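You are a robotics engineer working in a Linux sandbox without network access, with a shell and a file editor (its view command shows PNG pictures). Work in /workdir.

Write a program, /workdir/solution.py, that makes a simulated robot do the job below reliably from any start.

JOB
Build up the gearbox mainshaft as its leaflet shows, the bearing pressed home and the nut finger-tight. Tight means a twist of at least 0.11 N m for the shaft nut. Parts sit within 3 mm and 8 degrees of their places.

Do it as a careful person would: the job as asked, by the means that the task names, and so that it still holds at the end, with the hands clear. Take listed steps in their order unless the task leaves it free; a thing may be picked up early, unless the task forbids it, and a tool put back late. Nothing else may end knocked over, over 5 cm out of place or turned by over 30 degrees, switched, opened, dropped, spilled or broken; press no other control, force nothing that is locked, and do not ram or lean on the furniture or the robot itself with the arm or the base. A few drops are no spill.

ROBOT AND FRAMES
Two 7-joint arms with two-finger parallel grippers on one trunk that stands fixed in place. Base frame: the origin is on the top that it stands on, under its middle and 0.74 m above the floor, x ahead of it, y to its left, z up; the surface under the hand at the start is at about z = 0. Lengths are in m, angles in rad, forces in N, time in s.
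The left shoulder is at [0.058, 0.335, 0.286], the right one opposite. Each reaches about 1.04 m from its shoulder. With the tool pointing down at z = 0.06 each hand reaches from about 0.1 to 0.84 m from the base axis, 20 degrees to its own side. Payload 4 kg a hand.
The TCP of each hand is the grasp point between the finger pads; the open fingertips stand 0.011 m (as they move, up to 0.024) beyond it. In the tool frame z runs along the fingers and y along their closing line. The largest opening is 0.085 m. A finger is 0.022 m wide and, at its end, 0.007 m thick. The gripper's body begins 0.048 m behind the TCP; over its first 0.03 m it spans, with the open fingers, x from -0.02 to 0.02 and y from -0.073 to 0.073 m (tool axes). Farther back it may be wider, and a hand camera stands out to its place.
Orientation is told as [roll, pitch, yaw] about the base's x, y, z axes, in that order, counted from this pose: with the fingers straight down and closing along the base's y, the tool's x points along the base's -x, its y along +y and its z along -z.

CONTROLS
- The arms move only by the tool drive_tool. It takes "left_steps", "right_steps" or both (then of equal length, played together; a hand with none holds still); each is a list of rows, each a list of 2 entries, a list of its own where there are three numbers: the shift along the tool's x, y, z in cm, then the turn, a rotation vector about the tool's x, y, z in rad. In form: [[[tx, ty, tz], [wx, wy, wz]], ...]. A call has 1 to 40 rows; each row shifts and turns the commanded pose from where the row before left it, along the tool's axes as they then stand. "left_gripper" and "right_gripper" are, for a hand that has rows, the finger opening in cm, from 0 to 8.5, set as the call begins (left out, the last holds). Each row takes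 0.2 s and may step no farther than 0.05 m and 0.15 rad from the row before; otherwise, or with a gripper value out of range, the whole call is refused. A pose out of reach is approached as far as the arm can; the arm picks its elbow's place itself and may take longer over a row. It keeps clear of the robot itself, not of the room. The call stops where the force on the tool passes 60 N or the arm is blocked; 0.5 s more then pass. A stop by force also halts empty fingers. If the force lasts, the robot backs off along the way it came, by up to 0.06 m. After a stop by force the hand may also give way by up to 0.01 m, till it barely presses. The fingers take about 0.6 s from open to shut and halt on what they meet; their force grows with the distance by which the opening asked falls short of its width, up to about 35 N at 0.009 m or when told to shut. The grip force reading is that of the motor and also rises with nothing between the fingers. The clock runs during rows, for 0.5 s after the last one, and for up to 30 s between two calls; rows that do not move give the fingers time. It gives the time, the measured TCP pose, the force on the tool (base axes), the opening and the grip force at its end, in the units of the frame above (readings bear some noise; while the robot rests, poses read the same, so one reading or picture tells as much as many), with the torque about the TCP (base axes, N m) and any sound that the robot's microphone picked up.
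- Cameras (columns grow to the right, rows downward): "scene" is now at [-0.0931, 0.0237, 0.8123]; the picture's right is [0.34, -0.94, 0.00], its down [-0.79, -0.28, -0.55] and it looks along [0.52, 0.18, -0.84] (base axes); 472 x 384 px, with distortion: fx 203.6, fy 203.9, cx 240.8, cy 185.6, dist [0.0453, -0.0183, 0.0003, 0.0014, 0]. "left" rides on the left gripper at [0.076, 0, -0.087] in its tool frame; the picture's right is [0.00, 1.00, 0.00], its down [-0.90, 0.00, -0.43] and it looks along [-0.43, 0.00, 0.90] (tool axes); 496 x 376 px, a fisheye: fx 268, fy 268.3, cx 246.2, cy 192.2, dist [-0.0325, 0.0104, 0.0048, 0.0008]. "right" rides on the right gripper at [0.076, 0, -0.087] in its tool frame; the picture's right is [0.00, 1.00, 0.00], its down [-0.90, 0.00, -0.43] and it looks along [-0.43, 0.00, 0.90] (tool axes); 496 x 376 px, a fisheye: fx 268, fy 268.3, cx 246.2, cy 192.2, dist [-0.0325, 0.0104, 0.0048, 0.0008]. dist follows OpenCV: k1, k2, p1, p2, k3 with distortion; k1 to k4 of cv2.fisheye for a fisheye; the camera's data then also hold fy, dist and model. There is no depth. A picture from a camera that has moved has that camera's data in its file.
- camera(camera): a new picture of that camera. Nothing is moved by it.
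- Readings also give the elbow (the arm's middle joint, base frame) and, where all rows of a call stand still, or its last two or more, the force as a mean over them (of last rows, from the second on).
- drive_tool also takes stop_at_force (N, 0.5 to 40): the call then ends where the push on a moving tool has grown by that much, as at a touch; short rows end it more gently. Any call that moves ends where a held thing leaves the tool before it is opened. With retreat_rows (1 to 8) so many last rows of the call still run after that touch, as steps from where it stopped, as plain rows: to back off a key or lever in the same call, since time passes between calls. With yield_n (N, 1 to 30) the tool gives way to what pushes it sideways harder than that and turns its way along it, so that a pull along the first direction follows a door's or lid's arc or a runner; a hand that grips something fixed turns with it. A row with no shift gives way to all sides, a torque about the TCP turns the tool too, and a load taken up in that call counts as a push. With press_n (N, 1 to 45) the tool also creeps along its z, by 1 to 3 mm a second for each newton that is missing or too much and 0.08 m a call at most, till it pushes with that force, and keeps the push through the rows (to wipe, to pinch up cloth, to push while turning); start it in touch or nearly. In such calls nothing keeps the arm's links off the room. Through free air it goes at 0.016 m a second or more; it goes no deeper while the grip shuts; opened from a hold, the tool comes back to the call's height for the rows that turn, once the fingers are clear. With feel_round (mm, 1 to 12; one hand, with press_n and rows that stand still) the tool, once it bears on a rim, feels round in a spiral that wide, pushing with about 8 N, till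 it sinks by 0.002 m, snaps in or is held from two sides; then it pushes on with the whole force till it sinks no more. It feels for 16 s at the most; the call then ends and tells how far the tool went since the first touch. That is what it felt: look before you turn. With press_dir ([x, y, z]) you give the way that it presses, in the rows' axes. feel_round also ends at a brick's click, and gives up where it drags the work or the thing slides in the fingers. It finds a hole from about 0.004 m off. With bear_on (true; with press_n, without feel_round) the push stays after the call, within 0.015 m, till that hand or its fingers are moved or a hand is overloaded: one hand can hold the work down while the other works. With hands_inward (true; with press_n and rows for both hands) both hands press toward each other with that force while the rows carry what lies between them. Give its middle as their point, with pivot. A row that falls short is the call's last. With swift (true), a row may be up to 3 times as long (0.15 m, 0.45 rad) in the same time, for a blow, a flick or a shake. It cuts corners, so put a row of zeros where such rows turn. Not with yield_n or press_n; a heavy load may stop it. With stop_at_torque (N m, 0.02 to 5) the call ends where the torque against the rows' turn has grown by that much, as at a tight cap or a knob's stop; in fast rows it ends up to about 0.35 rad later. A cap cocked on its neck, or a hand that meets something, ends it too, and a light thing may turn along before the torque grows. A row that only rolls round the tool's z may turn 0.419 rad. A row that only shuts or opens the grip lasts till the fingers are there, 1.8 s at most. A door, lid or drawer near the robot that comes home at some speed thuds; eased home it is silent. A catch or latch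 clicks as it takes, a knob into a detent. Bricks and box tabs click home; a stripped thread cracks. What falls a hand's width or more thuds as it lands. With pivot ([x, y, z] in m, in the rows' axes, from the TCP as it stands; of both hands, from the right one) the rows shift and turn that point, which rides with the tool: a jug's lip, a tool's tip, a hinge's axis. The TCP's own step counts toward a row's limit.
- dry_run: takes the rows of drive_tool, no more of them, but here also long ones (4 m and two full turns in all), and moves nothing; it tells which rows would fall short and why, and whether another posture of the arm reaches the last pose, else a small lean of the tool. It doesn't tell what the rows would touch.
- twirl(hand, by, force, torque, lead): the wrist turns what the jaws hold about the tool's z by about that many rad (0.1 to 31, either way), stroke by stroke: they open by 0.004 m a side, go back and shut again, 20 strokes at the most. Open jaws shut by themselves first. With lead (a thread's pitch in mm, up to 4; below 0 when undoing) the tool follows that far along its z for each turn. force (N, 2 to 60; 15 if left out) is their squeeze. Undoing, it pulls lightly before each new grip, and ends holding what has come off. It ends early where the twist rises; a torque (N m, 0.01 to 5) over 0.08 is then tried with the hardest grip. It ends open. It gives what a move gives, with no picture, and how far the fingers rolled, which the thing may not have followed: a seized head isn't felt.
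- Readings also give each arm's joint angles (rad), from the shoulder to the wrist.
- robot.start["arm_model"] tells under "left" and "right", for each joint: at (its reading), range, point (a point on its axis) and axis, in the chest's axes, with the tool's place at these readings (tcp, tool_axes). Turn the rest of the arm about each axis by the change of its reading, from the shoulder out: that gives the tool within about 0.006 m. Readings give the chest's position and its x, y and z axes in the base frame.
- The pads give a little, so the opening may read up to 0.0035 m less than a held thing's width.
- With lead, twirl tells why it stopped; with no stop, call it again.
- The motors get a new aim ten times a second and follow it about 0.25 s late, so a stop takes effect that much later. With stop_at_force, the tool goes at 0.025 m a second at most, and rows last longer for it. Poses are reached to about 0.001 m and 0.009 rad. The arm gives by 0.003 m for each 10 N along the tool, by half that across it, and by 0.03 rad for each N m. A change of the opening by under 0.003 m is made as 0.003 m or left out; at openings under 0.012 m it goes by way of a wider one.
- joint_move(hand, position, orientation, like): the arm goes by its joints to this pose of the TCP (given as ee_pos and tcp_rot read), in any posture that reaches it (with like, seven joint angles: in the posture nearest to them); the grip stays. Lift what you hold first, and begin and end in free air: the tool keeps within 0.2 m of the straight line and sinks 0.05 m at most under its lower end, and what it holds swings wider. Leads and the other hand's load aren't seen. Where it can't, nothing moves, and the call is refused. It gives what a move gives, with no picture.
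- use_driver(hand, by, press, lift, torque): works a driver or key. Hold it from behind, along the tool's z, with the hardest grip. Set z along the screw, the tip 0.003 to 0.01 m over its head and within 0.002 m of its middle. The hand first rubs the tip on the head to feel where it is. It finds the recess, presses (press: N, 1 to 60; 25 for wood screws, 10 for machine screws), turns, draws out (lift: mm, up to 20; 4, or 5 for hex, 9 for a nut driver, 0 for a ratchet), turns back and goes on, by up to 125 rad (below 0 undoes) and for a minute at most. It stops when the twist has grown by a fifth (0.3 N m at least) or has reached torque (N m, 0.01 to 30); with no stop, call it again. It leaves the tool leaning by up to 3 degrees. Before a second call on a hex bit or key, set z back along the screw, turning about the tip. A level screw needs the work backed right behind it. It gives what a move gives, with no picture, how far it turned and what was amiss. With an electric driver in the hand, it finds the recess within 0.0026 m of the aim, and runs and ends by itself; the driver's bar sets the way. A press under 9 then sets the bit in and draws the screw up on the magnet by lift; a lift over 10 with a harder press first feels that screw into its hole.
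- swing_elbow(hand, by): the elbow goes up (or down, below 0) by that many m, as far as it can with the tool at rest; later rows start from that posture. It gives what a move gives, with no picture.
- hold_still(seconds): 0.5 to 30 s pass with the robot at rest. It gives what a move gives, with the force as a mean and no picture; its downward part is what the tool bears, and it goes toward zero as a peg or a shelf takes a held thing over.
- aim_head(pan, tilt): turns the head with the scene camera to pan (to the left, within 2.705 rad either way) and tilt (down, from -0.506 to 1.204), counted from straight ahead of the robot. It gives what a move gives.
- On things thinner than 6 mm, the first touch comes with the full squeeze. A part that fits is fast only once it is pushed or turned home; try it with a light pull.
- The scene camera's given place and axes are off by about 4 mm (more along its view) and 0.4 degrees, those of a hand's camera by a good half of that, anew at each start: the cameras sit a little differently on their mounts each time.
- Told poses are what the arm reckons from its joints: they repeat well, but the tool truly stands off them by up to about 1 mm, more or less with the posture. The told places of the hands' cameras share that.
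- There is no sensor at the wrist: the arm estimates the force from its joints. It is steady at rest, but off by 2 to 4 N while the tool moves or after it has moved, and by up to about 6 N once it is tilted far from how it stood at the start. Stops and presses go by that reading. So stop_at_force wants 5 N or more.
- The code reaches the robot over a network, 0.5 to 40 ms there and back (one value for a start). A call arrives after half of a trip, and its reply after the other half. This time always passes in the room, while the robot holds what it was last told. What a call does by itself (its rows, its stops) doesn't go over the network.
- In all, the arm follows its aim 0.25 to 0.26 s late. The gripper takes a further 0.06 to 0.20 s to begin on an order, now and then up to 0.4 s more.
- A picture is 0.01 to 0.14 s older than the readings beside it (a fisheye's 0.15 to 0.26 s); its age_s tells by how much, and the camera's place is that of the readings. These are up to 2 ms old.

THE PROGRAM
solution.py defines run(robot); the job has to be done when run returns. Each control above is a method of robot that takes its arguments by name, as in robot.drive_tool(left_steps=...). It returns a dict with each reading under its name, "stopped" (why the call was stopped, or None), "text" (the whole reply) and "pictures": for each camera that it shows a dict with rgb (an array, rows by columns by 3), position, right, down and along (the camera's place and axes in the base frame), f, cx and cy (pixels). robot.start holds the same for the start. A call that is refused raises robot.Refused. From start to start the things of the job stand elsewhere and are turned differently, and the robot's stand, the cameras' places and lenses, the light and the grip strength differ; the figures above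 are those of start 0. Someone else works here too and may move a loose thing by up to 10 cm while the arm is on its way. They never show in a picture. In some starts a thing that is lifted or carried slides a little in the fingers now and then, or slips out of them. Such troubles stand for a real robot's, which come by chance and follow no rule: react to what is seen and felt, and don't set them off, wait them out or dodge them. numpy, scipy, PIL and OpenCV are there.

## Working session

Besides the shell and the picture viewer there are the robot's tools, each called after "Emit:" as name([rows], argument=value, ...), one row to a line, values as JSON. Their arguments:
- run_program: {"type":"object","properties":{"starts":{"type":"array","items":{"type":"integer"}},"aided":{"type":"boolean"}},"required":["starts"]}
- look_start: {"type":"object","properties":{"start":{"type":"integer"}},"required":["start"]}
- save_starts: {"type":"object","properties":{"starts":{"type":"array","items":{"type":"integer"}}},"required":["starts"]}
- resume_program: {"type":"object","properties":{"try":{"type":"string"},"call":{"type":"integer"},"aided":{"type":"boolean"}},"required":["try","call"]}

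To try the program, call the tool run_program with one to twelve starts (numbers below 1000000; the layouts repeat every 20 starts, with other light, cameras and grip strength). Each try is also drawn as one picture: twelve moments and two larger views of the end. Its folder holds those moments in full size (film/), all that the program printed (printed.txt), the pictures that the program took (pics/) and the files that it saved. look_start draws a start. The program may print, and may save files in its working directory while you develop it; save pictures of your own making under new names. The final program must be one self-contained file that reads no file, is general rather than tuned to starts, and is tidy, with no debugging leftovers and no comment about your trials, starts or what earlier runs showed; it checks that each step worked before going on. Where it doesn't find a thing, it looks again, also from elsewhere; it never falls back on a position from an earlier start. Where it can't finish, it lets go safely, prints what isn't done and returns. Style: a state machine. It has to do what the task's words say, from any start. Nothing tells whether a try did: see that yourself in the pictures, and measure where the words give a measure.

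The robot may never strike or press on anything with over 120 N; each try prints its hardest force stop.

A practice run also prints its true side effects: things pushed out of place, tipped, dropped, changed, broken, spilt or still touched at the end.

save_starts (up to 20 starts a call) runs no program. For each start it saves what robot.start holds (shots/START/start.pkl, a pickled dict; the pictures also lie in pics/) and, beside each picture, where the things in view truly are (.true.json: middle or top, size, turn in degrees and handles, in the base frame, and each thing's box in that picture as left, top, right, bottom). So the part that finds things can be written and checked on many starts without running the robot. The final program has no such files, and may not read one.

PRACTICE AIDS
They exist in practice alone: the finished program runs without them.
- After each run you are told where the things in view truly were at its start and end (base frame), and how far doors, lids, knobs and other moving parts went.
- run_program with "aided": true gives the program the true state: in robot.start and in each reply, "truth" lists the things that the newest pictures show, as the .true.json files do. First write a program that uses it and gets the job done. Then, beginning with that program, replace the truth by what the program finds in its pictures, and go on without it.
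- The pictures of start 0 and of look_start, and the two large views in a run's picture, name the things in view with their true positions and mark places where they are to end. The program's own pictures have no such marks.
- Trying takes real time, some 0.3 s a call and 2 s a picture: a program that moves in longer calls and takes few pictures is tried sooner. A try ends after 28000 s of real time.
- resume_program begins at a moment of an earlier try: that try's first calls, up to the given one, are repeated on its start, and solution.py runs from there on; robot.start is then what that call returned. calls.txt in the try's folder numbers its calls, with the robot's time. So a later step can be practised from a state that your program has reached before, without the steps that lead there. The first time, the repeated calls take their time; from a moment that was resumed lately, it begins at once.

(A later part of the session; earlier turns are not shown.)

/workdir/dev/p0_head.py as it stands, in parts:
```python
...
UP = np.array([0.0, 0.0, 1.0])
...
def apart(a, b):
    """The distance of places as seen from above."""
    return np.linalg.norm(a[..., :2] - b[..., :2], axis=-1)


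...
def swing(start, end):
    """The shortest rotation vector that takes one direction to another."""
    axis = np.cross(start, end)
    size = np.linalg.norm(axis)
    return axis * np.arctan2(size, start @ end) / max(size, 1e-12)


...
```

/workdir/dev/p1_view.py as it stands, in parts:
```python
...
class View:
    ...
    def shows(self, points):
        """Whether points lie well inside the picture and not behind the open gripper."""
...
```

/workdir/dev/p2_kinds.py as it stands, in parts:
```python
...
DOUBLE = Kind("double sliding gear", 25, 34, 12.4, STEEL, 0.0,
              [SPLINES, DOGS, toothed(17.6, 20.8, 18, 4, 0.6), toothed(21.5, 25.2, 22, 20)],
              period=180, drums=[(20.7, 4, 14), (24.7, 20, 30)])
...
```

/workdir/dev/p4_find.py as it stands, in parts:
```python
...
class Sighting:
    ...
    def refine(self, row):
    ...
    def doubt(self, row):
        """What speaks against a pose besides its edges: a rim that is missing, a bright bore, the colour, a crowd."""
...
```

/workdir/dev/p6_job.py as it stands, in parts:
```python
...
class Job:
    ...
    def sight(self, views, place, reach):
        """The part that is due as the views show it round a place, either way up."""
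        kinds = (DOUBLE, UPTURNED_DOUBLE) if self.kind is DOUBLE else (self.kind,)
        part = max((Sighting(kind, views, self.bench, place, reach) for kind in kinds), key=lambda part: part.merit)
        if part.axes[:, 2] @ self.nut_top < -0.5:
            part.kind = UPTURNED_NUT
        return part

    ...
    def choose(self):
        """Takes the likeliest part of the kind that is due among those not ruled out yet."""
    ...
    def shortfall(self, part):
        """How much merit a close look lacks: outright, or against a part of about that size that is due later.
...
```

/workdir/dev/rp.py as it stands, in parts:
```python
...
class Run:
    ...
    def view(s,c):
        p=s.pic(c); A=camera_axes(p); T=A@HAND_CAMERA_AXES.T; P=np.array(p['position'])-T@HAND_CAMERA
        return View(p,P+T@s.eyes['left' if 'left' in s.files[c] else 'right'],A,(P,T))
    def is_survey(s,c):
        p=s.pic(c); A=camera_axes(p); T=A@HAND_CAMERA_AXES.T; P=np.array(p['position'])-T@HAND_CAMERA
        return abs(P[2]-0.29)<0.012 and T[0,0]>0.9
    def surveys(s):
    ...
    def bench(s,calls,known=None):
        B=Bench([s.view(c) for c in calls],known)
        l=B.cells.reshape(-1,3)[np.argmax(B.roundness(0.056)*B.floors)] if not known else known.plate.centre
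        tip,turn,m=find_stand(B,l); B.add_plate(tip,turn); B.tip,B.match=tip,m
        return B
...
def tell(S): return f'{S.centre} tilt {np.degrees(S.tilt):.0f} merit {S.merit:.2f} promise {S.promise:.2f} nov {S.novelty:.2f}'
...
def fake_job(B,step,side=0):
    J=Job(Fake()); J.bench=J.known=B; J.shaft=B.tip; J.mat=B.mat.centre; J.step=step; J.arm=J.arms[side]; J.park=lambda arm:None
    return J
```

```bash
cd /workdir; sed -n 900,1533p solution.py | head -c 29000
```

```text
def bites(part, tilt):
    """Ways to set the pads on a part: the depth under its top, and where the fingertips' middle is from there."""
    kind = part.kind
    if part.lying:
        return [(min(kind.height / 2, 0.007), np.array([0.0, 0.0, 0.0045]))]
    ways = [(kind.bite - (0.011 - abs(shift)) * abs(np.sin(tilt)) - shallower, np.array([shift, 0.0, 0.0]))
            for shift in {0.0, 0.007 * np.sign(tilt)} for shallower in (0.0, 0.002, 0.004)]
    return [(depth, offset) for depth, offset in ways if depth > 0.0025]


def grasp_options(part):
    """Poses from which the pads close across a part's diameter, each with how awkward it is."""
    kind, options = part.kind, []
    tilts, sides = {*np.arange(-4, 6) / 5, *np.clip([-part.tilt, part.tilt], *STEEPEST_LEANS)}, kind.sides
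    if part.lying:
        tilts, sides = np.outer((-1, 1), (0.8, 1.0, 1.2, 1.4, 1.6)).ravel(), 24
    elif kind in UPTURNED:
        tilts = (-0.8, -0.6, 0.6, 0.8)
    downhill = np.arctan2(-part.axes[2, 1], -part.axes[2, 0]) if part.tilt and sides == 24 else 0.0
    for heading, tilt in product(downhill + np.arange(sides) * 2 * np.pi / sides, tilts):
        axes, tipping = part.axes @ tool_axes(heading, tilt), abs(tilt - np.clip(tilt, *STEEPEST_LEANS))
        awkward = 2 * (tilt != 0) + abs(tilt) + 8 * (1 + axes[2, 2]) + (12 if kind in UPTURNED else 8 * tipping ** 2)
        for depth, offset in bites(part, tilt) if axes[2, 2] < -0.4 else ():
            position = part.top - depth * part.axes[:, 2] + axes @ (offset - UP * fingertip(kind.grip))
            options.append((position, axes, awkward + 0.016 / depth))
    return options


# The leaflet's order, each part with the height of its foot once it is in place.
STEPS = ((COLLAR, 0.058), (BUSH, 0.064), (GOLDEN, 0.064), (COLLAR, 0.079), (DOUBLE, 0.085),
         (COLLAR, 0.119), (BUSH, 0.125), (BLACK, 0.125), (SMALL, 0.140), (COLLAR, 0.154),
         (BEARING, 0.162), (SLEEVE, 0.173), (NUT, 0.183))
LEAST_IN_PLACE = {COLLAR: 0.25, BUSH: 0.13, GOLDEN: 0.16, DOUBLE: 0.04, BLACK: 0.2, SMALL: 0.16,
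                  BEARING: 0.14, SLEEVE: 0.24, NUT: 0.3}
MOST_SETBACKS, MOST_PLANS, LEAST_LYING = 24, 60, 0.13


class Job:
    """The state machine: each state is a method that does one thing, checks it and returns the next state."""

    def __init__(self, robot):
        self.robot = robot
        self.arms = [Arm(robot, "left"), Arm(robot, "right")]
        self.arm, self.step, self.setbacks, self.surveys, self.bumps = self.arms[0], 0, 0, 0, 0
        self.mat = self.bench = self.known = self.shaft = self.spline_turn = self.heading = None
        self.part = self.grasp = self.hold = self.width = None
        self.candidates, self.doubted, self.barred, self.taken_from = {}, [], [], np.full(2, np.inf)
        self.felt_home = self.jogged = False
        self.astray = []  # a kind for each time that one was taken and did not end on the shaft
        self.looked_from = []
        self.nut_top = np.zeros(3)  # where the nut's top points, once that is known; in tool axes while it is held

    @property
    def kind(self):
        return STEPS[self.step][0]

    @property
    def seat(self):
        return STEPS[self.step][1]

    def run(self):
        state = self.find_mat
        while state:
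            try:
                state = state()
            except self.robot.Refused as refusal:
                state = self.setback(f"a move was refused: {refusal}", self.set_down if self.hold else self.survey)

    def setback(self, why, state, weight=1):
        """Counts a thing that went wrong in this step and names the state that tries again."""
        print(f"{self.kind.name}: {why}")
        self.setbacks += weight
        return state if self.setbacks <= MOST_SETBACKS else self.give_up

    def park(self, arm):
        """Takes an arm out of the way, and into a plain posture."""
        place = arm.within_reach(np.array([0.28, self.mat[1] + 0.6 * arm.sign, 0.38]), 0.33, 0.56)
        axes = tool_axes(arm.polar(place, tool_axes(0.0))[0])
        for height in (0.33, CARRY_HEIGHT, 0.0):
            if np.linalg.norm(place - arm.position) > 0.02 and arm.position[2] + height > CARRY_HEIGHT - 0.01:
                if not arm.drive(arm.route(place, axes, height)) and "would meet" in arm.reply["text"]:
                    arm.move(arm.position + [0.04, 0.0, 0.03], arm.axes)
        if arm.wound_up() and arm.position[2] > 0.3:
            arm.unwind(place, axes)

    def use(self, arm):
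        if arm is not self.arm:
            self.park(self.arm)
            self.arm = arm

    def travel(self, clearance, position, axes, **options):
        """Goes to a pose over everything tall; a pose on whose way the arm met something is not planned again."""
        arrived = self.arm.sweep(clearance.route(self.arm, position, axes) + [(position, axes)], **options)
        if self.arm.reply["stopped"] and not (self.hold and self.slipped()):
            self.barred.append((self.arm, position, axes))
        return arrived

    def first_playable(self, clearance, plans):
        """The first of the plans (an arm, the poses it is to pass, anything else) that its arm can play."""
        failed = list(self.barred)
        for plan in plans:
            arm, poses = plan[:2]
            position, axes = poses[0]
            if any(arm is other and np.linalg.norm(position - p) < 0.02 and np.linalg.norm(axes - a) < 0.33
                   for other, p, a in failed) or not all(arm.reaches(*pose) for pose in poses):
                continue
            self.use(arm)
            if any(other is not arm and np.linalg.norm(other.position - position) < 0.2 for other in self.arms):
                continue
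            playable = arm.can_play(clearance.route(arm, *poses[0]) + poses[1:])
            if not playable and arm.wound_up():
                self.park(arm)
                playable = arm.can_play(clearance.route(arm, *poses[0]) + poses[1:])
            if playable:
                return plan
            failed.append((arm, position, axes))
            if len(failed) >= MOST_PLANS:
                break
        return None

    # Finding things

    def find_mat(self):
        """Finds the green mat with the head's camera, and again once the arms are out of its sight."""
        cells = np.stack(np.meshgrid(np.arange(0.05, 0.7, 0.004), np.arange(-0.7, 0.9, 0.004), MAT_TOP), -1)[:, :, 0]
        for pan in (0.35, 0.35, -0.2, 0.9):
            self.robot.aim_head(pan=pan, tilt=1.05)
            picture = self.robot.camera(camera="scene")["pictures"]["scene"]
            view = View(picture, picture["position"], camera_axes(picture))
            red, green, blue = np.moveaxis(sample(view.rgb, view.project(cells)), -1, 0)
            patch = cells[largest_patch(cv2.morphologyEx(np.uint8((green > 1.2 * red) & (green > 1.05 * blue)),
                                                         cv2.MORPH_OPEN, disc(1)))]
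            if len(patch) > 800:
                parked, self.mat = self.mat is not None, (patch.min(0) + patch.max(0)) / 2
                for arm in self.arms:
                    arm.farthest = self.mat[0] + FARTHEST_BEHIND_MAT
                    self.park(arm)
                if parked:
                    break
        return self.give_up if self.mat is None else self.survey

    def survey(self):
        """Pictures of the mat and its surroundings from above, from other places each time."""
        spread = (1.0, 1.3, 0.8, 1.55)[self.surveys % 4]
        self.surveys += 1
        views, toward_left = [], self.arm.sign < 0
        if self.bench:
            self.bench.views.clear()
        if self.arm.wound_up():
            self.park(self.arm)
        for column, across in enumerate(np.linspace(-0.33, 0.33, 4)[::1 if toward_left else -1]):
            for ahead, tilt in ((-0.1, 0.0), (0.13, 0.3))[::-1 if column % 2 else 1]:
                place = np.r_[self.mat[:2] + (ahead, across * spread), 0.29]
                self.use(self.arms[int(place[1] < 0)])
                place, axes = self.arm.within_reach(place, 0.19 + 0.3 * tilt, 0.63), tool_axes(0.0, tilt)
                if not self.arm.go_over(place, axes) and self.arm.wound_up():
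                    self.park(self.arm)
                    self.arm.go_over(place, axes)
                views.append(self.arm.look())
        bench = Bench(views, self.known if self.kind in self.astray else None)
        roundest = bench.cells.reshape(-1, 3)[np.argmax(bench.roundness(0.056) * bench.floors)]
        shaft, turn, match = max((find_stand(bench, guess) for guess in (roundest, self.shaft) if guess is not None),
                                 key=lambda fit: fit[2])
        if match < 0.25:
            return self.setback("the shaft's stand is not seen", self.survey)
        bench.add_plate(shaft, turn)
        for arm in self.arms:
            bench.novelty[bench.around(arm.shoulder, 0.11) & ~bench.around(self.taken_from, 0.04)] = 0.0
        self.bench, self.known, self.candidates = bench, self.known or bench, {}
        self.shaft, self.spline_turn = shaft, turn + np.pi / 2
        return self.choose

    def sight(self, views, place, reach):
        """The part that is due as the views show it round a place, either way up."""
        kinds = (DOUBLE, UPTURNED_DOUBLE) if self.kind is DOUBLE else (self.kind,)
        part = max((Sighting(kind, views, self.bench, place, reach) for kind in kinds), key=lambda part: part.merit)
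        if part.axes[:, 2] @ self.nut_top < -0.5:
            part.kind = UPTURNED_NUT
        return part

    def sight_all(self, places):
        """What the survey shows at these places, the likeliest last."""
        views = [self.bench.views_of(place) for place in places]
        parts = [self.sight(shown, place, 0.008) for shown, place in zip(views, places) if shown]
        return sorted(parts, key=lambda part: part.promise)

    def doubts(self, part):
        """A weight for each time that what lies there has failed to be the part that is due."""
        return [weight for place, weight in self.doubted if apart(part.centre, place) < 0.007]

    def choose(self):
        """Takes the likeliest part of the kind that is due among those not ruled out yet."""
        kind, bench = self.kind, self.bench
        if kind not in self.candidates:
            taken = [(self.shaft, 0.035)] + [(arm.shoulder, 0.075) for arm in self.arms]
            self.candidates[kind] = self.sight_all([place for place in bench.places(kind, 24 + len(self.doubted))
                                                    if all(apart(place, middle) > radius for middle, radius in taken)])
            if kind in self.astray and kind.radius < 0.022:
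                self.candidates[kind] += self.sight_all(self.shaft * [1, 1, 0] + ring(0.042, PLATE_TOP, 18)[1:])[-1:]
        if not self.candidates[kind]:
            return self.setback("not found", self.survey)
        self.candidates[kind].sort(key=lambda part: part.promise - sum(self.doubts(part)))
        self.part = self.candidates[kind].pop()
        return self.inspect

    def reject(self, why, weight=0.2, outdated=False):
        """Turns to the next candidate; after a new survey if the last is outdated, and every few times."""
        self.doubted.append((self.part.centre, weight))
        if weight < 0.2:
            self.candidates.get(self.kind, []).append(self.part)
        return self.setback(why, self.survey if outdated or len(self.doubted) % 3 == 2 else self.choose, 0.6)

    def doubt(self, why):
        """Looks at the candidate anew, unless it has failed before."""
        if self.doubts(self.part):
            return self.reject(why)
        self.doubted.append((self.part.centre, 0.2))
        return self.setback(why, self.inspect)

    def inspect(self):
        """Looks at the part's face from nearby, with the hand that is to take it; if again, then from elsewhere."""
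        part, grasp = self.part, self.plan_grasp(self.arms)
        if not grasp:
            return self.reject("out of reach")
        clearance, plans = Clearance(self.bench, self.shaft), []
        frame = rotation(swing(UP, part.axes[:, 2]) * min(1.0, 0.4 / (part.tilt + 1e-9)) * (not part.lying))
        distances = 0.14, 0.17, 0.21, 0.27, 0.36
        for heading, tilt, distance in product(np.arange(24) * np.pi / 12, (0.0, 0.25, 0.5), distances):
            for lean in ((0.0, 0.0, 0.0), *ring(0.3, count=4)[1:]):
                axes = frame @ rotation(lean) @ tool_axes(heading, tilt)
                position = part.top + distance * (frame @ rotation(lean))[:, 2] - axes @ HAND_CAMERA
                effort = (80 * distance ** 2 + 4 * tilt + 8 * np.linalg.norm(lean)
                          + 0.2 * np.linalg.norm(axes - grasp.axes) + 9 * (axes[2, 2] > -0.6))
                plans.append((position, axes, effort))
        positions, axes, efforts = map(np.array, zip(*plans))
        for origin in self.looked_from:
            efforts += 3 * (apart(positions + axes @ HAND_CAMERA, origin) < 0.025)
        costs = clearance.cost(positions, axes, WIDE_OPEN)
        plan = self.first_playable(clearance, ((self.arm, [(positions[i], axes[i])], i)
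                                               for i in np.argsort(efforts + costs) if costs[i] < 5))
        if not plan or not self.travel(clearance, *plan[1][0], opening=WIDE_OPEN):
            return self.reject("no way to look at it")
        view = self.arm.look()
        self.bench.carve(view)
        seen = self.sight([view], part.centre, 0.012)
        shortfall = self.shortfall(seen)
        if shortfall > 0:
            gone = sample(view.ground, view.project(part.centre + ring(0.8 * self.kind.radius)))[:, 0].mean() > 0.7
            weight = np.clip(2.5 * shortfall + 0.07 * len(self.doubts(part)), 0.05, 0.25)
            self.looked_from.append(view.origin)
            return self.reject("has been moved" if gone else "something else lies there", weight, gone)
        self.part = seen
        return self.approach

    def shortfall(self, part):
        """How much merit a close look lacks: outright, or against a part of about that size that is due later.

        Less is asked of a candidate that comes up again because there is no better one.
        """
        looks = len(self.doubts(part))
        least = max(part.least - 0.04 * looks, LEAST_LYING if part.lying else -1.0)
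        for kind in {kind for kind, _ in STEPS[self.step:]} - {self.kind}:
            if abs(kind.radius - self.kind.radius) < 0.0045:
                rival = Sighting(kind, part.views, self.bench, part.centre, 0.004)
                flatless = kind is NUT and rival.looks_round()
                if rival.tilt < 0.25 and rival.merit > rival.least + 0.03 and not flatless:
                    least = max(least, rival.merit - 0.03 - 0.08 * looks)
        return least - part.merit

    # Taking a part

    def works_over_shaft(self, arm):
        return apart(self.shaft, arm.shoulder) < 0.6

    def plan_grasp(self, arms, steadiness=0.15):
        """The best way for one of the arms to take the part; steadiness weighs against turning the hand.

        After a finger has met something, every other try is made with the fingers less far open,
        and a lying part is sooner taken by its ends.
        """
        part, ways, ranked = self.part, [(self.part, 0.0)], []
        if part.lying:
            ways += [(part.flipped(), 0.0), (part.by_its_ends(), 24 / (1 + self.bumps))]
        clearance = Clearance(self.bench, self.shaft, part)
        for way, detour in ways:
            options, opening = grasp_options(way), way.kind.opening - 0.008 * (self.bumps % 2)
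            if not options:
                continue
            positions, axes, costs = map(np.array, zip(*options))
            hovers = positions - 0.06 * axes[:, :, 2]
            costs += detour + 0.1 * clearance.cost(positions, axes, way.kind.grip)
            for places, share in ((positions, 1.0), ((positions + hovers) / 2, 0.5), (hovers, 0.5)):
                costs += share * clearance.cost(places, axes, opening)
            for arm in arms:
                effort = 0.4 * (arm is not self.arm) + 2 * (not self.works_over_shaft(arm))
                effort += 20 * max(apart(part.centre, arm.shoulder) - 0.6, 0.0)
                turning = steadiness * np.linalg.norm(axes - arm.axes, axis=(1, 2))
                ranked += [(cost, arm, Grasp(positions[i], axes[i], hovers[i], opening, way, clearance))
                           for i, cost in enumerate(costs + effort + turning) if cost < BARRED]
        ranked.sort(key=lambda entry: entry[0])
        plan = self.first_playable(clearance, ((arm, [(grasp.hover, grasp.axes), (grasp.position, grasp.axes)], grasp)
                                               for _, arm, grasp in ranked))
        return plan and plan[2]

    def approach(self):
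        """Hovers over the part, and measures it again from there."""
        arm, close_view, view = self.arm, self.part.views[0], None
        for steadiness in (0.15, 1.0, 3.0, 9.0):
            self.grasp = grasp = self.plan_grasp([arm], steadiness)
            if not grasp:
                return self.setback("out of this hand's reach", self.inspect)
            away, turn = np.linalg.norm(grasp.hover - arm.position), np.linalg.norm(grasp.axes - arm.axes)
            if view and away < 0.02 and turn < 0.4:
                return self.take
            line = arm.line(grasp.hover, grasp.axes) + [(grasp.hover, grasp.axes)]
            crowding = grasp.clearance.cost(*map(np.array, zip(*line)), arm.opening).max()
            if crowding < 1 and away < 0.15 and turn < 1.5 and arm.can_play(line):
                arrived = arm.sweep(line, opening=grasp.opening)
            else:
                arrived = self.travel(grasp.clearance, grasp.hover, grasp.axes, opening=grasp.opening)
            if not arrived:
                return self.setback("the way to it is barred", self.inspect)
            view = arm.look()
            seen = self.sight([close_view, view], self.part.centre, 0.005) if self.part.faces(view) else self.part
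            if seen.vanished(view):
                return self.doubt("is not as it was seen")
            self.part = seen
        return self.doubt("its pose stays unsure")

    def take(self):
        """Feels down to the part, grips it and lifts it."""
        arm, grasp, kind = self.arm, self.grasp, self.grasp.part.kind
        along = grasp.axes[:, 2]
        arm.move(grasp.position - 0.045 * along, grasp.axes, 0.015)
        arm.move(grasp.position - 0.022 * along, grasp.axes, 0.015)
        if arm.feel(grasp.position - 0.01 * along, grasp.axes):
            arm.feel(grasp.position, grasp.axes)
        if (grasp.position - arm.position) @ along > 0.003:
            for side in (-1, 1):
                tip = arm.position + arm.axes @ [0.0, side * (grasp.opening / 2 + 0.004), fingertip(grasp.opening)]
                self.bench.clutter[self.bench.around(tip, 0.008)] = 1.0
            arm.move(grasp.hover, grasp.axes, 0.015)
            self.bumps += 1
            return self.setback("a finger met something", self.inspect)
        arm.wait(opening=0.0)
        self.width = arm.opening
        if not kind.grip - 0.0035 < self.width < kind.grip + 0.003:
            arm.wait(opening=grasp.opening)
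            arm.move(grasp.hover, grasp.axes, 0.015)
            return self.doubt("the grip is not as wide as the part")
        self.known, self.taken_from, self.bumps = self.bench, self.part.centre, 0
        self.astray.append(self.kind)
        self.bench.remove(self.part)
        self.hold, self.nut_top = Hold.after_closing(grasp.part, arm.position, arm.axes), self.nut_top @ arm.axes
        arm.move(arm.position + 0.008 * (UP if self.part.lying else self.part.axes[:, 2]), arm.axes, 0.004)
        arm.move(grasp.hover + 0.008 * UP, grasp.axes, 0.015)
        if self.slipped():
            return self.recover
        squarely = not self.part.tilt and abs(self.hold.tilt) < 0.1
        return self.aim if squarely and self.works_over_shaft(arm) else self.set_down

    def slipped(self):
        return self.arm.opening < self.width - 0.003

    def recover(self):
        """After a slip in free air: stands the part down if the fingers still have it, else looks for it."""
        self.arm.wait()
        self.width = self.arm.opening
        if self.width > 0.006:
            return self.setback("sits askew in the fingers", self.set_down)
        self.hold, self.nut_top = None, np.zeros(3)
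        return self.setback("slipped out of the fingers", self.survey)

    def set_down(self):
        """Stands the held part on the mat, where it can be taken squarely."""
        spot = self.stand_on_mat()
        if spot is None:
            return self.recover if self.slipped() else self.setback("could not be set down", self.set_down, 5)
        self.bench.novelty[self.bench.around(spot, 0.03)] = 1.0
        self.part, self.setbacks = self.part.stood_at(spot), self.setbacks + 1
        return self.inspect if self.setbacks <= MOST_SETBACKS else self.give_up

    def stand_on_mat(self):
        """Puts the held part on the roomiest spot of the mat, and returns that spot."""
        arm, hold, bench, kind = self.arm, self.hold, self.bench, self.kind
        clearance = Clearance(bench, self.shaft)
        free = np.uint8((clearance.maps[..., 0] == 0) & (bench.floors == MAT_TOP))
        room = (cv2.distanceTransform(free, cv2.DIST_L2, 5) * bench.STEP)[::8, ::8].ravel()
        spots = bench.cells[::8, ::8].reshape(-1, 3)
        easy = np.any([np.abs(apart(spots, taker.shoulder) - 0.43) < 0.17
                       for taker in self.arms if self.works_over_shaft(taker)], 0)
        worth = np.minimum(room, 0.06) - 0.03 * ~easy
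        options = [(spots[i], *hold.resting(spots[i], heading), heading, worth[i])
                   for i in np.flatnonzero(room > kind.radius + 0.006) for heading in np.arange(12) * np.pi / 6]
        if not options:
            return None
        spots, positions, axes, headings, worth = map(np.array, zip(*options))
        costs = clearance.cost(positions + 0.002 * UP, axes, kind.opening) - 100 * worth
        for lean in (-0.6, 0.6) if hold.kind in UPTURNED else ():
            regrasps = np.array([tool_axes(heading, lean) for heading in headings])
            costs += clearance.cost(spots + 0.06 * UP - 0.02 * regrasps[:, :, 2], regrasps, kind.opening)
            costs += [10 * (not arm.reaches(spot, a) or not arm.reaches(spot - 0.12 * a[:, 2], a))
                      for spot, a in zip(spots, regrasps)]
        costs += 0.1 * np.linalg.norm(axes - arm.axes, axis=(1, 2)) + np.linalg.norm(positions - arm.position, axis=1)
        plans = ((arm, [(positions[i] + 0.04 * UP, axes[i]), (positions[i], axes[i])], spots[i])
                 for i in np.argsort(costs))
        plan = self.first_playable(clearance, plans)
        if not plan:
            return None
        _, (above, (position, axes)), spot = plan
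        if not self.travel(clearance, *above) or self.slipped():
            return None
        if arm.feel(position + 0.01 * UP, axes):
            arm.feel(position - 0.008 * UP, axes)
        arm.wait(opening=kind.opening)
        self.hold, self.nut_top = None, axes @ self.nut_top
        arm.move(arm.position - 0.06 * axes[:, 2], axes, 0.015)
        return spot

    # Putting it on the shaft

    def aim(self):
        """Measures the shaft's tip and the part in the hand from beside the shaft."""
        arm, clearance, plans = self.arm, Clearance(self.bench, self.shaft), []
        first = self.spline_turn - self.hold.turn if self.kind in SPLINED else 0.0
        for heading in first + np.arange(6) * np.pi / 3:
            axes = tool_axes(heading)
            poses = [(self.shaft + UP * 0.053 - axes[:, 0] * back, axes) for back in (0.076, 0.03)]
            poses += [(np.r_[self.shaft[:2], z], axes) for z in (0.24, LOWEST_OVER_SHAFT)]
            plans.append((arm, poses, heading))
        plan = self.first_playable(clearance, sorted(plans, key=lambda plan: abs(abs(arm.roll_at(*plan[1][2])) - 1.0)))
        if not plan:
            return self.setback("this hand can't reach the shaft", self.set_down)
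        _, poses, self.heading = plan
        views = []
        for pose in poses[:2]:
            arrived = arm.move(*pose) if views else self.travel(clearance, *pose)
            if self.slipped():
                return self.recover
            if not arrived:
                return self.setback("the way to the shaft is barred", self.aim)
            views.append(arm.look())
        tip, match = find_tip(views, self.shaft)
        if match < 0.15:
            self.stand_on_mat()
            return self.give_up if self.hold else self.setback("the shaft's tip is not where it was", self.survey)
        hold, match = self.hold.remeasured(views)
        if self.kind in SPLINED:
            self.heading -= hold.turn - self.hold.turn
        self.shaft, self.hold = tip, hold
        if abs(hold.tilt) > 0.15 or abs(hold.top[0]) > 0.006:
            return self.setback("has slid in the fingers", self.set_down)
        return self.thread

    def nudges(self):
        """Shifts and turns to try, the likeliest first."""
        turns = [(np.zeros(3), turn) for turn in (0.14, -0.14, 0.28, -0.28, 0.42, -0.42, 0.52) if self.kind in SPLINED]
        near, far = ([(shift, 0.0) for shift in ring(radius, count=6)[1:]] for radius in (0.0012, 0.0024))
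        return [(np.zeros(3), 0.0)] + turns[:2] + near + turns[2:] + far

    def pose_on_shaft(self, height, shift=0.0, turn=0.0):
        return self.hold.pose(self.shaft + shift + UP * (height - SHAFT_TOP), self.heading + turn)

    def thread(self):
        """Lowers the part over the shaft; where it catches, it is lifted, nudged and lowered again."""
        arm, hold, kind = self.arm, self.hold, self.kind
        rest = self.seat + {BEARING: 0.001, NUT: 0.009}.get(kind, 0.0)
        lowest = max(rest - 0.003, LOWEST_OVER_SHAFT - hold.foot[2])
        height, self.felt_home, self.jogged = SHAFT_TOP + 0.002, False, False
        for nudge in self.nudges():
            arm.move(*self.pose_on_shaft(height + 0.006, *nudge), 0.02)
            arm.move(*self.pose_on_shaft(height + 0.003, *nudge), 0.002)
            for stage in [z for z in (0.186, 0.166) if lowest + 0.006 < z < height] + [lowest]:
                if self.slipped() or not arm.feel(*self.pose_on_shaft(stage, *nudge)):
                    break
            if self.slipped():
                return self.setback("slipped out over the shaft", self.release)
            height = (arm.position + arm.axes @ hold.foot)[2] - self.shaft[2] + SHAFT_TOP
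            if height < max(rest, lowest) + 0.0025:
                self.felt_home = True
                return self.tighten if kind is NUT else self.release
            arm.move(*self.pose_on_shaft(height + 0.004, *nudge), 0.002)
        arm.move(*self.pose_on_shaft(SHAFT_TOP + 0.015), 0.01)
        return self.setback("does not go on", self.set_down)

    def release(self):
        self.arm.wait(opening=self.kind.opening)
        self.hold, self.nut_top = None, np.zeros(3)
        if not self.felt_home:
            return self.jog
        return self.press if self.kind is BEARING else self.check

    def over_shaft(self, height, heading):
        """The pose of the tool straight over the shaft, with the TCP at a height."""
        return self.shaft + UP * (height - SHAFT_TOP), tool_axes(heading)

    def come_over_shaft(self):
        """Brings the empty hand over the shaft's tip, unless it is there already."""
        if apart(self.arm.position, self.shaft) > 0.01:
            clearance = Clearance(self.bench, self.shaft)
            self.travel(clearance, *self.over_shaft(0.24, self.heading), opening=self.kind.opening)

    def press(self):
        """Pushes the bearing home with a fingertip on either side of the shaft."""
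        arm, top = self.arm, self.seat + BEARING.height + fingertip(PRESS_OPENING)
        self.come_over_shaft()
        arm.move(*self.over_shaft(top + 0.012, self.heading), 0.01)
        arm.wait(opening=PRESS_OPENING)
        arm.move(*self.over_shaft(top + 0.007, self.heading), 0.002)
        arm.feel(*self.over_shaft(top - 0.004, self.heading))
        touch = arm.position[2]
        for force in (35, 45):
            arm.wait(10, press_n=force)
            self.felt_home = "snap" in arm.reply["text"] or touch - arm.position[2] > 0.0009
            if self.felt_home:
                break
        arm.move(*self.over_shaft(top + 0.012, self.heading), 0.005, opening=PRESS_OPENING + 0.008)
        return self.check if self.felt_home else self.setback("does not go home", self.check)

    def at_nut(self, rise):
        """The pose of the tool, turned as it is, for holding the nut that far above its place."""
        height = self.seat + rise + NUT.height - NUT.bite + fingertip(NUT.grip)
      
```

```bash
cd /workdir; tail -n 150 solution.py; cat dev/r11.py; cat dev/rp.py
```

```text
        arm.move(*self.pose_on_shaft(SHAFT_TOP + 0.015), 0.01)
        return self.setback("does not go on", self.set_down)

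    def release(self):
        self.arm.wait(opening=self.kind.opening)
        self.hold, self.nut_top = None, np.zeros(3)
        if not self.felt_home:
            return self.jog
        return self.press if self.kind is BEARING else self.check

    def over_shaft(self, height, heading):
        """The pose of the tool straight over the shaft, with the TCP at a height."""
        return self.shaft + UP * (height - SHAFT_TOP), tool_axes(heading)

    def come_over_shaft(self):
        """Brings the empty hand over the shaft's tip, unless it is there already."""
        if apart(self.arm.position, self.shaft) > 0.01:
            clearance = Clearance(self.bench, self.shaft)
            self.travel(clearance, *self.over_shaft(0.24, self.heading), opening=self.kind.opening)

    def press(self):
        """Pushes the bearing home with a fingertip on either side of the shaft."""
        arm, top = self.arm, self.seat + BEARING.height + fingertip(PRESS_OPENING)
        self.come_over_shaft()
        arm.move(*self.over_shaft(top + 0.012, self.heading), 0.01)
        arm.wait(opening=PRESS_OPENING)
        arm.move(*self.over_shaft(top + 0.007, self.heading), 0.002)
        arm.feel(*self.over_shaft(top - 0.004, self.heading))
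        touch = arm.position[2]
        for force in (35, 45):
            arm.wait(10, press_n=force)
            self.felt_home = "snap" in arm.reply["text"] or touch - arm.position[2] > 0.0009
            if self.felt_home:
                break
        arm.move(*self.over_shaft(top + 0.012, self.heading), 0.005, opening=PRESS_OPENING + 0.008)
        return self.check if self.felt_home else self.setback("does not go home", self.check)

    def at_nut(self, rise):
        """The pose of the tool, turned as it is, for holding the nut that far above its place."""
        height = self.seat + rise + NUT.height - NUT.bite + fingertip(NUT.grip)
        return self.over_shaft(height, split_axes(self.arm.axes)[0])

    def grips_nut(self, rise):
        """Takes the nut anew that far above its place; returns whether it is there."""
        self.arm.wait(opening=NUT.opening)
        self.arm.move(*self.at_nut(rise), 0.004)
        self.arm.wait(opening=NUT.grip - 0.009)
        return self.arm.opening > NUT.grip - 0.0035

    def tighten(self):
        """Runs the nut down until the twist rises, and tries that once more."""
        arm, turned, stops = self.arm, 0.0, 0
        arm.wait(3, press_n=8, feel_round=3)
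        if self.hold and arm.position[2] < self.at_nut(0.004)[0][2] and not self.grips_nut(0.009):
            return self.setback("slides over the thread", self.draw_off)
        while stops < 2 and arm.opening > NUT.grip / 2:
            if turned > 1.6 * NUT_TURN:
                return self.setback("turns freely", self.draw_off)
            rolled, stopped = arm.twirl(9)
            turned += max(rolled, 1.0)
            stops = stops * (rolled < 1.0) + stopped
            left = NUT_PITCH / 1000 * max(NUT_TURN - turned, 0.0) / (2 * np.pi) if self.hold else 0.0
            arm.move(*self.at_nut(left), 0.004)
        arm.wait(opening=NUT.opening)
        self.hold, self.nut_top, self.felt_home = None, np.zeros(3), stops == 2
        return self.check if self.felt_home else self.setback("was lost while turning", self.jog, 4)

    def draw_off(self):
        """Lifts off a nut whose thread does not take, so that it can be turned over."""
        arm, self.hold, self.felt_home = self.arm, None, False
        if not self.grips_nut(-0.001) or not arm.feel(*self.at_nut(0.024), force=12):
            arm.wait(opening=NUT.opening)
            return self.setback("does not come off", self.jog, 8)
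        arm.wait(opening=0.0)
        self.hold = Hold(NUT, UP * (fingertip(NUT.grip) - NUT.bite), 0.0, 0.0)
        self.width, self.nut_top = NUT.grip, -UP @ arm.axes
        return self.set_down

    def seen_in_place(self):
        """Whether a look from one of several sides shows the part in its place on the shaft."""
        arm, kind, clearance = self.arm, self.kind, Clearance(self.bench, self.shaft)
        for turn in (0.0, 1.0, -1.0, 2.0):
            axes = tool_axes(self.heading + turn)
            position = np.r_[self.shaft[:2], self.seat + kind.height + 0.06] + 0.07 * axes[:, 0]
            if self.first_playable(clearance, [(arm, [(position, axes)])]):
                self.travel(clearance, position, axes, opening=WIDE_OPEN)
                match = match_on_shaft(kind, arm.look(), self.shaft, self.seat)
                if match > LEAST_IN_PLACE[kind]:
                    return True
        return False

    def check(self):
        """Goes on once the part is seen in its place, or was felt to go there and does not hang."""
        seen = self.seen_in_place()
        if not seen and not self.jogged:
            return self.setback("is not seen in its place", self.jog)
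        if self.felt_home or seen and self.kind not in (BEARING, NUT):
            return self.next_step
        if seen and self.kind is BEARING:
            return self.press
        return self.setback("is not on the shaft", self.survey)

    def jog(self):
        """Feels for the part above its place; if it hangs there, turns it bit by bit until it drops."""
        arm, kind, self.jogged = self.arm, self.kind, True
        lowest = self.seat + kind.height + (-0.005 if kind is NUT else 0.003)
        self.come_over_shaft()
        for level in sorted({max(level, lowest) for level in (0.166, 0.135)}, reverse=True):
            height = level + fingertip(kind.grip)
            arm.feel(*self.over_shaft(height, self.heading))
            for turn in np.arange(1, 13) * 0.11:
                arm.wait(opening=kind.grip - 0.009)
                hangs = arm.opening > kind.grip - 0.0035
                if hangs and kind is NUT:
                    return self.tighten
                if hangs:
                    self.felt_home = False
                    arm.move(*self.over_shaft(height, self.heading + turn))
                arm.wait(opening=kind.opening)
                if not hangs:
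                    break
            else:
                return self.setback("hangs above its place", self.jog)
        return self.check

    def next_step(self):
        self.astray.remove(self.kind)
        self.step, self.setbacks, self.doubted, self.looked_from, self.barred = self.step + 1, 0, [], [], []
        return self.choose if self.step < len(STEPS) else self.finish

    def finish(self):
        self.park(self.arm)
        print("The mainshaft is built up.")

    def give_up(self):
        """Puts down what the hand holds, clears the bench and tells what is left to do."""
        try:
            for share in (1.0, 0.5, 0.0, 0.0):
                if self.hold and not self.slipped():
                    self.hold.tilt *= share
                    self.stand_on_mat()
            if self.mat is not None:
                self.park(self.arm)
        except self.robot.Refused as refusal:
            print(f"The hand could not be cleared: {refusal}")
        print("Not done: " + ", ".join(kind.name for kind, _ in STEPS[self.step:]))


def run(robot):
    Job(robot).run()
from rp import *
R=Run(sys.argv[1]); true=np.array([float(x) for x in sys.argv[2].split(',')]); SV=R.surveys(); print(SV)
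ims=[]; lab=[]
for calls in SV[:int(sys.argv[3])]:
    B=R.bench(calls); J=fake_job(B,4); J.choose()
    C=[J.part]+J.candidates[DOUBLE][::-1]
    for n,s in enumerate(C):
        if n<6 or apart(s.centre,true)<0.02: print('  ',n,tell(s),'err',round(1000*apart(s.centre,true)))
    s=J.sight(B.views_of(true),true,0.008); print('  TRUE',tell(s),s.axes[:,2],'places',sorted(round(1000*apart(p,true)) for p in B.places(DOUBLE,24))[:2])
    for v in s.views[:2]: ims.append(draw(v,s,0.05,220)); lab.append(f'survey {s.merit:.2f}')
for c in R.calls:
    v=R.view(c)
    if 120<c<int(sys.argv[4]) and not R.is_survey(c) and apart(v.origin,true)<0.09:
        s=J.sight([v],true,0.012); print(c,v.origin,tell(s),s.axes[:,2],'short',round(J.shortfall(s),2)); ims.append(draw(v,s,0.05,220)); lab.append(f'{c} {s.merit:.2f}')
grid(ims[:18],6,labels=lab[:18])
"""offline replay helpers for final-build runs"""
import glob, json, re, sys, pickle, os, time
import numpy as np, cv2
from PIL import Image, ImageDraw
np.set_printoptions(precision=3, suppress=True, linewidth=200)
SRC=''.join(open(f'/workdir/dev/{n}.py').read() for n in ('p0_head','p1_view','p2_kinds','p4_find','p3_arm','p5_plan','p6_job'))
SRC='\n'.join(re.sub('^#FIN','',l) for l in SRC.split('\n') if '#DBG' not in l)
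exec(SRC)
class Run:
    def __init__(s, run):
        s.run=run
        fs=[f for f in sorted(glob.glob(f'/workdir/runs/{run}/pics/*.png'),key=lambda f:int(f.split('/')[-1].split('_')[0])) if '/000_' not in f]
        cam=[int(l.split()[0]) for l in open(f'/workdir/runs/{run}/calls.txt') if 'camera' in l]
        s.files={c:f for c,f in zip(cam,fs)}; s.calls=[c for c in cam if 'scene' not in s.files[c]]
        s.eyes={}
        first=s.calls[:8]
        for side in ('left','right'):
            ps=[s.pic(c) for c in first if side in s.files[c]][:5]
            s.eyes[side]=find_eye(ps) if ps else HAND_CAMERA
    def pic(s,c):
        f=s.files[c]; p=json.load(open(f[:-4]+'.json')); p['rgb']=np.array(Image.open(f).convert('RGB')); return p
    def view(s,c):
        p=s.pic(c); A=camera_axes(p); T=A@HAND_CAMERA_AXES.T; P=np.array(p['position'])-T@HAND_CAMERA
        return View(p,P+T@s.eyes['left' if 'left' in s.files[c] else 'right'],A,(P,T))
    def is_survey(s,c):
        p=s.pic(c); A=camera_axes(p); T=A@HAND_CAMERA_AXES.T; P=np.array(p['position'])-T@HAND_CAMERA
        return abs(P[2]-0.29)<0.012 and T[0,0]>0.9
    def surveys(s):
        out=[]; cur=[]
        for c in s.calls:
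            if s.is_survey(c):
                cur.append(c)
                if len(cur)==8: out.append(cur); cur=[]
            else:
                if len(cur)>=6: out.append(cur)
                cur=[]
        return out
    def bench(s,calls,known=None):
        B=Bench([s.view(c) for c in calls],known)
        l=B.cells.reshape(-1,3)[np.argmax(B.roundness(0.056)*B.floors)] if not known else known.plate.centre
        tip,turn,m=find_stand(B,l); B.add_plate(tip,turn); B.tip,B.match=tip,m
        return B
def grid(ims,cols,out='pics/m.png',labels=None):
    h=max(i.shape[0] for i in ims);w=max(i.shape[1] for i in ims)
    W=Image.new('RGB',(w*cols,h*((len(ims)+cols-1)//cols)))
    for n,i in enumerate(ims):
        im=Image.fromarray(np.clip(i,0,255).astype(np.uint8)).convert('RGB')
        if labels: ImageDraw.Draw(im).text((2,2),labels[n],fill=(255,255,0))
        W.paste(im,((n%cols)*w,(n//cols)*h))
    W.save('/workdir/'+out)
def draw(v,S=None,half=0.04,n=260,c=None):
    top=S.top if c is None else np.array(c); uv=v.project(top); r=half/np.linalg.norm(top-v.origin)*268; z=n/2/r
    M=np.array([[z,0,n/2-z*uv[0]],[0,z,n/2-z*uv[1]]]); im=cv2.warpAffine(v.rgb,M,(n,n),flags=cv2.INTER_CUBIC)
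    im=np.clip(im*min(2,150/(im.mean()+1)),0,255).astype(np.uint8)
    if S:
        for p in v.project(S.top+S.kind.outline.lines[0]@S.axes.T)[::2]:
            q=(M@np.r_[p,1]).round().astype(int); cv2.circle(im,(int(q[0]),int(q[1])),0,(255,0,255),-1)
    return im
def tell(S): return f'{S.centre} tilt {np.degrees(S.tilt):.0f} merit {S.merit:.2f} promise {S.promise:.2f} nov {S.novelty:.2f}'
class Fake:
    class Refused(Exception): pass
    def __init__(s,n=0): s.start=pickle.load(open(f'/workdir/shots/{n}/start.pkl','rb'))
    def dry_run(s,**k): return {'text':''}
def fake_job(B,step,side=0):
    J=Job(Fake()); J.bench=J.known=B; J.shaft=B.tip; J.mat=B.mat.centre; J.step=step; J.arm=J.arms[side]; J.park=lambda arm:None
    return J
```

```bash
cd /workdir/dev; export OMP_NUM_THREADS=1; cat ../runs/054_start345/printed.txt | uniq -c | head -30; ls ../runs/054_start345; history 2>/dev/null | tail -3; grep -rn "r11.py" /tmp/bash_jobs.*/*/cmd* 2>/dev/null | tail -3; nproc
```

```text
      3 double sliding gear: something else lies there
      1 double sliding gear: out of reach
      7 double sliding gear: something else lies there
      1 double sliding gear: out of reach
      1 double sliding gear: something else lies there
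      1 double sliding gear: has been moved
      2 double sliding gear: out of reach
      1 double sliding gear: something else lies there
      1 double sliding gear: out of reach
      6 double sliding gear: something else lies there
      1 double sliding gear: is not as it was seen
      1 seal sleeve: something else lies there
      1 The mainshaft is built up.
calls.txt
film
film.png
pics
printed.txt
solution.py
1
```

```bash
cd /workdir; for d in runs/05[234]_start*; do echo "$d $(grep -c 'something else' $d/printed.txt) $(wc -l < $d/calls.txt)"; grep 'something else' $d/printed.txt | sort | uniq -c; done
```

```text
runs/052_start320 1 511
      1 seal sleeve: something else lies there
runs/052_start321 1 583
      1 double sliding gear: something else lies there
runs/052_start327 1 580
      1 bronze bush: something else lies there
runs/052_start328 0 721
runs/052_start329 2 905
      1 bronze bush: something else lies there
      1 double sliding gear: something else lies there
runs/052_start330 1 638
      1 seal sleeve: something else lies there
runs/052_start331 0 587
runs/053_start332 1 562
      1 double sliding gear: something else lies there
runs/053_start333 2 656
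      1 bronze bush: something else lies there
      1 seal sleeve: something else lies there
runs/053_start334 0 564
runs/053_start335 1 580
      1 double sliding gear: something else lies there
runs/053_start336 1 640
      1 thrust collar: something else lies there
runs/053_start337 3 698
      2 bronze bush: something else lies there
      1 seal sleeve: something else lies there
runs/053_start338 0 543
runs/054_start339 1 852
      1 seal sleeve: something else lies there
runs/054_start340 1 516
      1 seal sleeve: something else lies there
runs/054_start341 1 650
      1 double sliding gear: something else lies there
runs/054_start342 0 477
runs/054_start343 0 699
runs/054_start344 0 641
runs/054_start345 19 888
     18 double sliding gear: something else lies there
      1 seal sleeve: something else lies there
```

```bash
cd /workdir/dev; export OMP_NUM_THREADS=1; cat > r12.py <<'E'
from rp import *
for run in sys.argv[1:]:
    R=Run(run); SV=R.surveys()
    B=R.bench(SV[0]); J=fake_job(B,4); J.choose()
    C=[J.part]+J.candidates[DOUBLE][::-1]
    print(run, SV[0], len(SV))
    for n,s in enumerate(C[:5]): print('  ',n,tell(s))
    top=C[0]
    for c in R.calls:
        if c<100 or R.is_survey(c): continue
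        v=R.view(c)
        if v.shows(top.centre) and np.linalg.norm(v.origin-top.centre)<0.2 and c<330:
            s=J.sight([v],top.centre,0.012)
            row=np.r_[top.top, swing(UP,top.axes[:,2])[:2],0.0]
            t=copy(s); t.kind=top.kind
            r,m=t.refine(row)
            print('   look',c,tell(s),'short',round(J.shortfall(s),2),'| seeded',round(m,2),round(m-t.doubt(r),2),round(np.degrees(np.linalg.norm(r[3:5]))), 'off', round(1000*apart(s.centre,top.centre)))
E
time python3 r12.py 054_start345 052_start321 053_start332 053_start335 054_start341 2>&1 | cut -c1-200
```

```text
054_start345 [8, 10, 12, 14, 16, 18, 21, 23] 9
   0 [0.311 0.593 0.023] tilt 24 merit 0.21 promise 0.21 nov 0.00
   1 [0.234 0.121 0.028] tilt 0 merit 0.13 promise 0.13 nov 0.00
   2 [0.376 0.379 0.027] tilt 0 merit 0.01 promise 0.01 nov 0.00
   3 [0.147 0.514 0.035] tilt 104 merit -0.02 promise -0.02 nov 0.00
   4 [0.293 0.322 0.053] tilt 64 merit -0.05 promise -0.05 nov 0.00
   look 113 [0.311 0.592 0.022] tilt 26 merit 0.17 promise 0.17 nov 0.00 short -0.17 | seeded 0.41 0.17 26 off 1
   look 170 [0.312 0.586 0.026] tilt 104 merit -0.01 promise -0.01 nov 0.00 short 0.14 | seeded 0.38 0.22 25 off 7
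   look 272 [0.311 0.592 0.023] tilt 25 merit 0.05 promise 0.05 nov 0.00 short -0.05 | seeded 0.29 0.04 26 off 1
   look 276 [0.311 0.592 0.022] tilt 26 merit 0.05 promise 0.05 nov 0.00 short -0.05 | seeded 0.27 0.02 27 off 1
   look 280 [0.309 0.591 0.022] tilt 25 merit 0.05 promise 0.05 nov 0.00 short -0.05 | seeded 0.31 0.01 25 off 3
052_start321 [8, 10, 12, 14, 16, 18, 24, 26] 1
   0 [0.16  0.075 0.027] tilt 0 merit 0.06 promise 0.06 nov 0.00
   1 [0.095 0.433 0.022] tilt 19 merit 0.06 promise 0.06 nov 0.00
   2 [0.251 0.411 0.033] tilt 104 merit -0.05 promise -0.05 nov 0.00
   3 [0.29  0.272 0.055] tilt 66 merit -0.05 promise -0.05 nov 0.00
   4 [0.243 0.278 0.046] tilt 0 merit -0.07 promise -0.07 nov 0.00
   look 139 [0.166 0.08  0.034] tilt 26 merit 0.05 promise 0.05 nov 0.00 short 0.33 | seeded 0.11 0.05 0 off 7
   look 199 [0.16  0.071 0.028] tilt 0 merit 0.19 promise 0.19 nov 0.00 short 0.46 | seeded 0.22 0.15 0 off 4
   look 240 [0.165 0.077 0.033] tilt 21 merit 0.10 promise 0.10 nov 0.00 short 0.27 | seeded 0.1 0.01 0 off 5
   look 300 [0.157 0.086 0.035] tilt 30 merit 0.04 promise 0.04 nov 0.00 short -0.04 | seeded 0.03 -0.19 0 off 11
   look 306 [0.149 0.071 0.035] tilt 104 merit -0.13 promise -0.13 nov 0.00 short 0.26 | seeded 0.02 -0.43 0 off 12
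053_start332 [8, 10, 12, 14, 16, 18, 21, 23] 1
   0 [0.276 0.393 0.029] tilt 0 merit 0.12 promise 0.12 nov 0.00
   1 [ 0.528 -0.016  0.015] tilt 0 merit 0.12 promise 0.12 nov 0.00
   2 [0.486 0.646 0.022] tilt 105 merit -0.04 promise -0.04 nov 0.00
   3 [ 0.294 -0.122  0.021] tilt 104 merit -0.04 promise -0.04 nov 0.00
   4 [0.512 0.23  0.021] tilt 104 merit -0.04 promise -0.04 nov 0.00
   look 176 [0.276 0.395 0.03 ] tilt 0 merit 0.44 promise 0.44 nov 0.00 short -0.44 | seeded 0.44 0.44 0 off 1
   look 180 [0.276 0.395 0.028] tilt 0 merit 0.28 promise 0.28 nov 0.00 short -0.28 | seeded 0.33 0.28 0 off 2
053_start335 [8, 10, 12, 14, 16, 18, 20, 22] 2
   0 [0.423 0.419 0.027] tilt 0 merit 0.14 promise 0.14 nov 0.00
   1 [0.145 0.456 0.022] tilt 29 merit 0.05 promise 0.05 nov 0.00
   2 [0.247 0.046 0.022] tilt 104 merit -0.00 promise -0.00 nov 0.00
   3 [0.433 0.749 0.023] tilt 104 merit -0.02 promise -0.02 nov 0.00
   4 [0.243 0.028 0.024] tilt 47 merit -0.05 promise -0.05 nov 0.00
   look 186 [0.418 0.417 0.028] tilt 0 merit 0.22 promise 0.22 nov 0.00 short 0.42 | seeded 0.23 0.12 0 off 5
   look 312 [0.422 0.417 0.028] tilt 0 merit 0.15 promise 0.15 nov 0.00 short 0.51 | seeded 0.22 0.15 0 off 2
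   look 315 [0.42  0.422 0.034] tilt 27 merit 0.14 promise 0.14 nov 0.00 short 0.37 | seeded 0.13 0.05 0 off 4
054_start341 [8, 10, 12, 14, 16, 18, 24, 26] 2
   0 [0.164 0.072 0.027] tilt 0 merit 0.11 promise 0.11 nov 0.00
   1 [0.096 0.429 0.021] tilt 19 merit 0.06 promise 0.06 nov 0.00
   2 [0.256 0.41  0.03 ] tilt 0 merit -0.02 promise -0.02 nov 0.00
   3 [ 0.199 -0.118  0.022] tilt 104 merit -0.02 promise -0.02 nov 0.00
   4 [ 0.329 -0.163  0.022] tilt 104 merit -0.05 promise -0.05 nov 0.00
   look 139 [0.166 0.076 0.033] tilt 21 merit 0.08 promise 0.08 nov 0.00 short 0.43 | seeded 0.1 0.06 0 off 5
   look 199 [0.159 0.072 0.028] tilt 0 merit 0.15 promise 0.15 nov 0.00 short 0.46 | seeded 0.22 0.19 0 off 5
   look 243 [0.165 0.076 0.033] tilt 20 merit 0.12 promise 0.12 nov 0.00 short 0.39 | seeded 0.11 0.02 0 off 4
   look 257 [0.168 0.076 0.029] tilt 0 merit 0.14 promise 0.14 nov 0.00 short 0.27 | seeded 0.11 -0.01 0 off 6
   look 280 [0.162 0.081 0.028] tilt 0 merit 0.13 promise 0.13 nov 0.00 short 0.23 | seeded 0.11 0.05 0 off 9
   look 302 [0.169 0.077 0.029] tilt 0 merit 0.09 promise 0.09 nov 0.00 short 0.34 | seeded 0.1 0.08 0 off 7
real	3m49.007s
user	3m48.063s
sys	0m1.154s
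```

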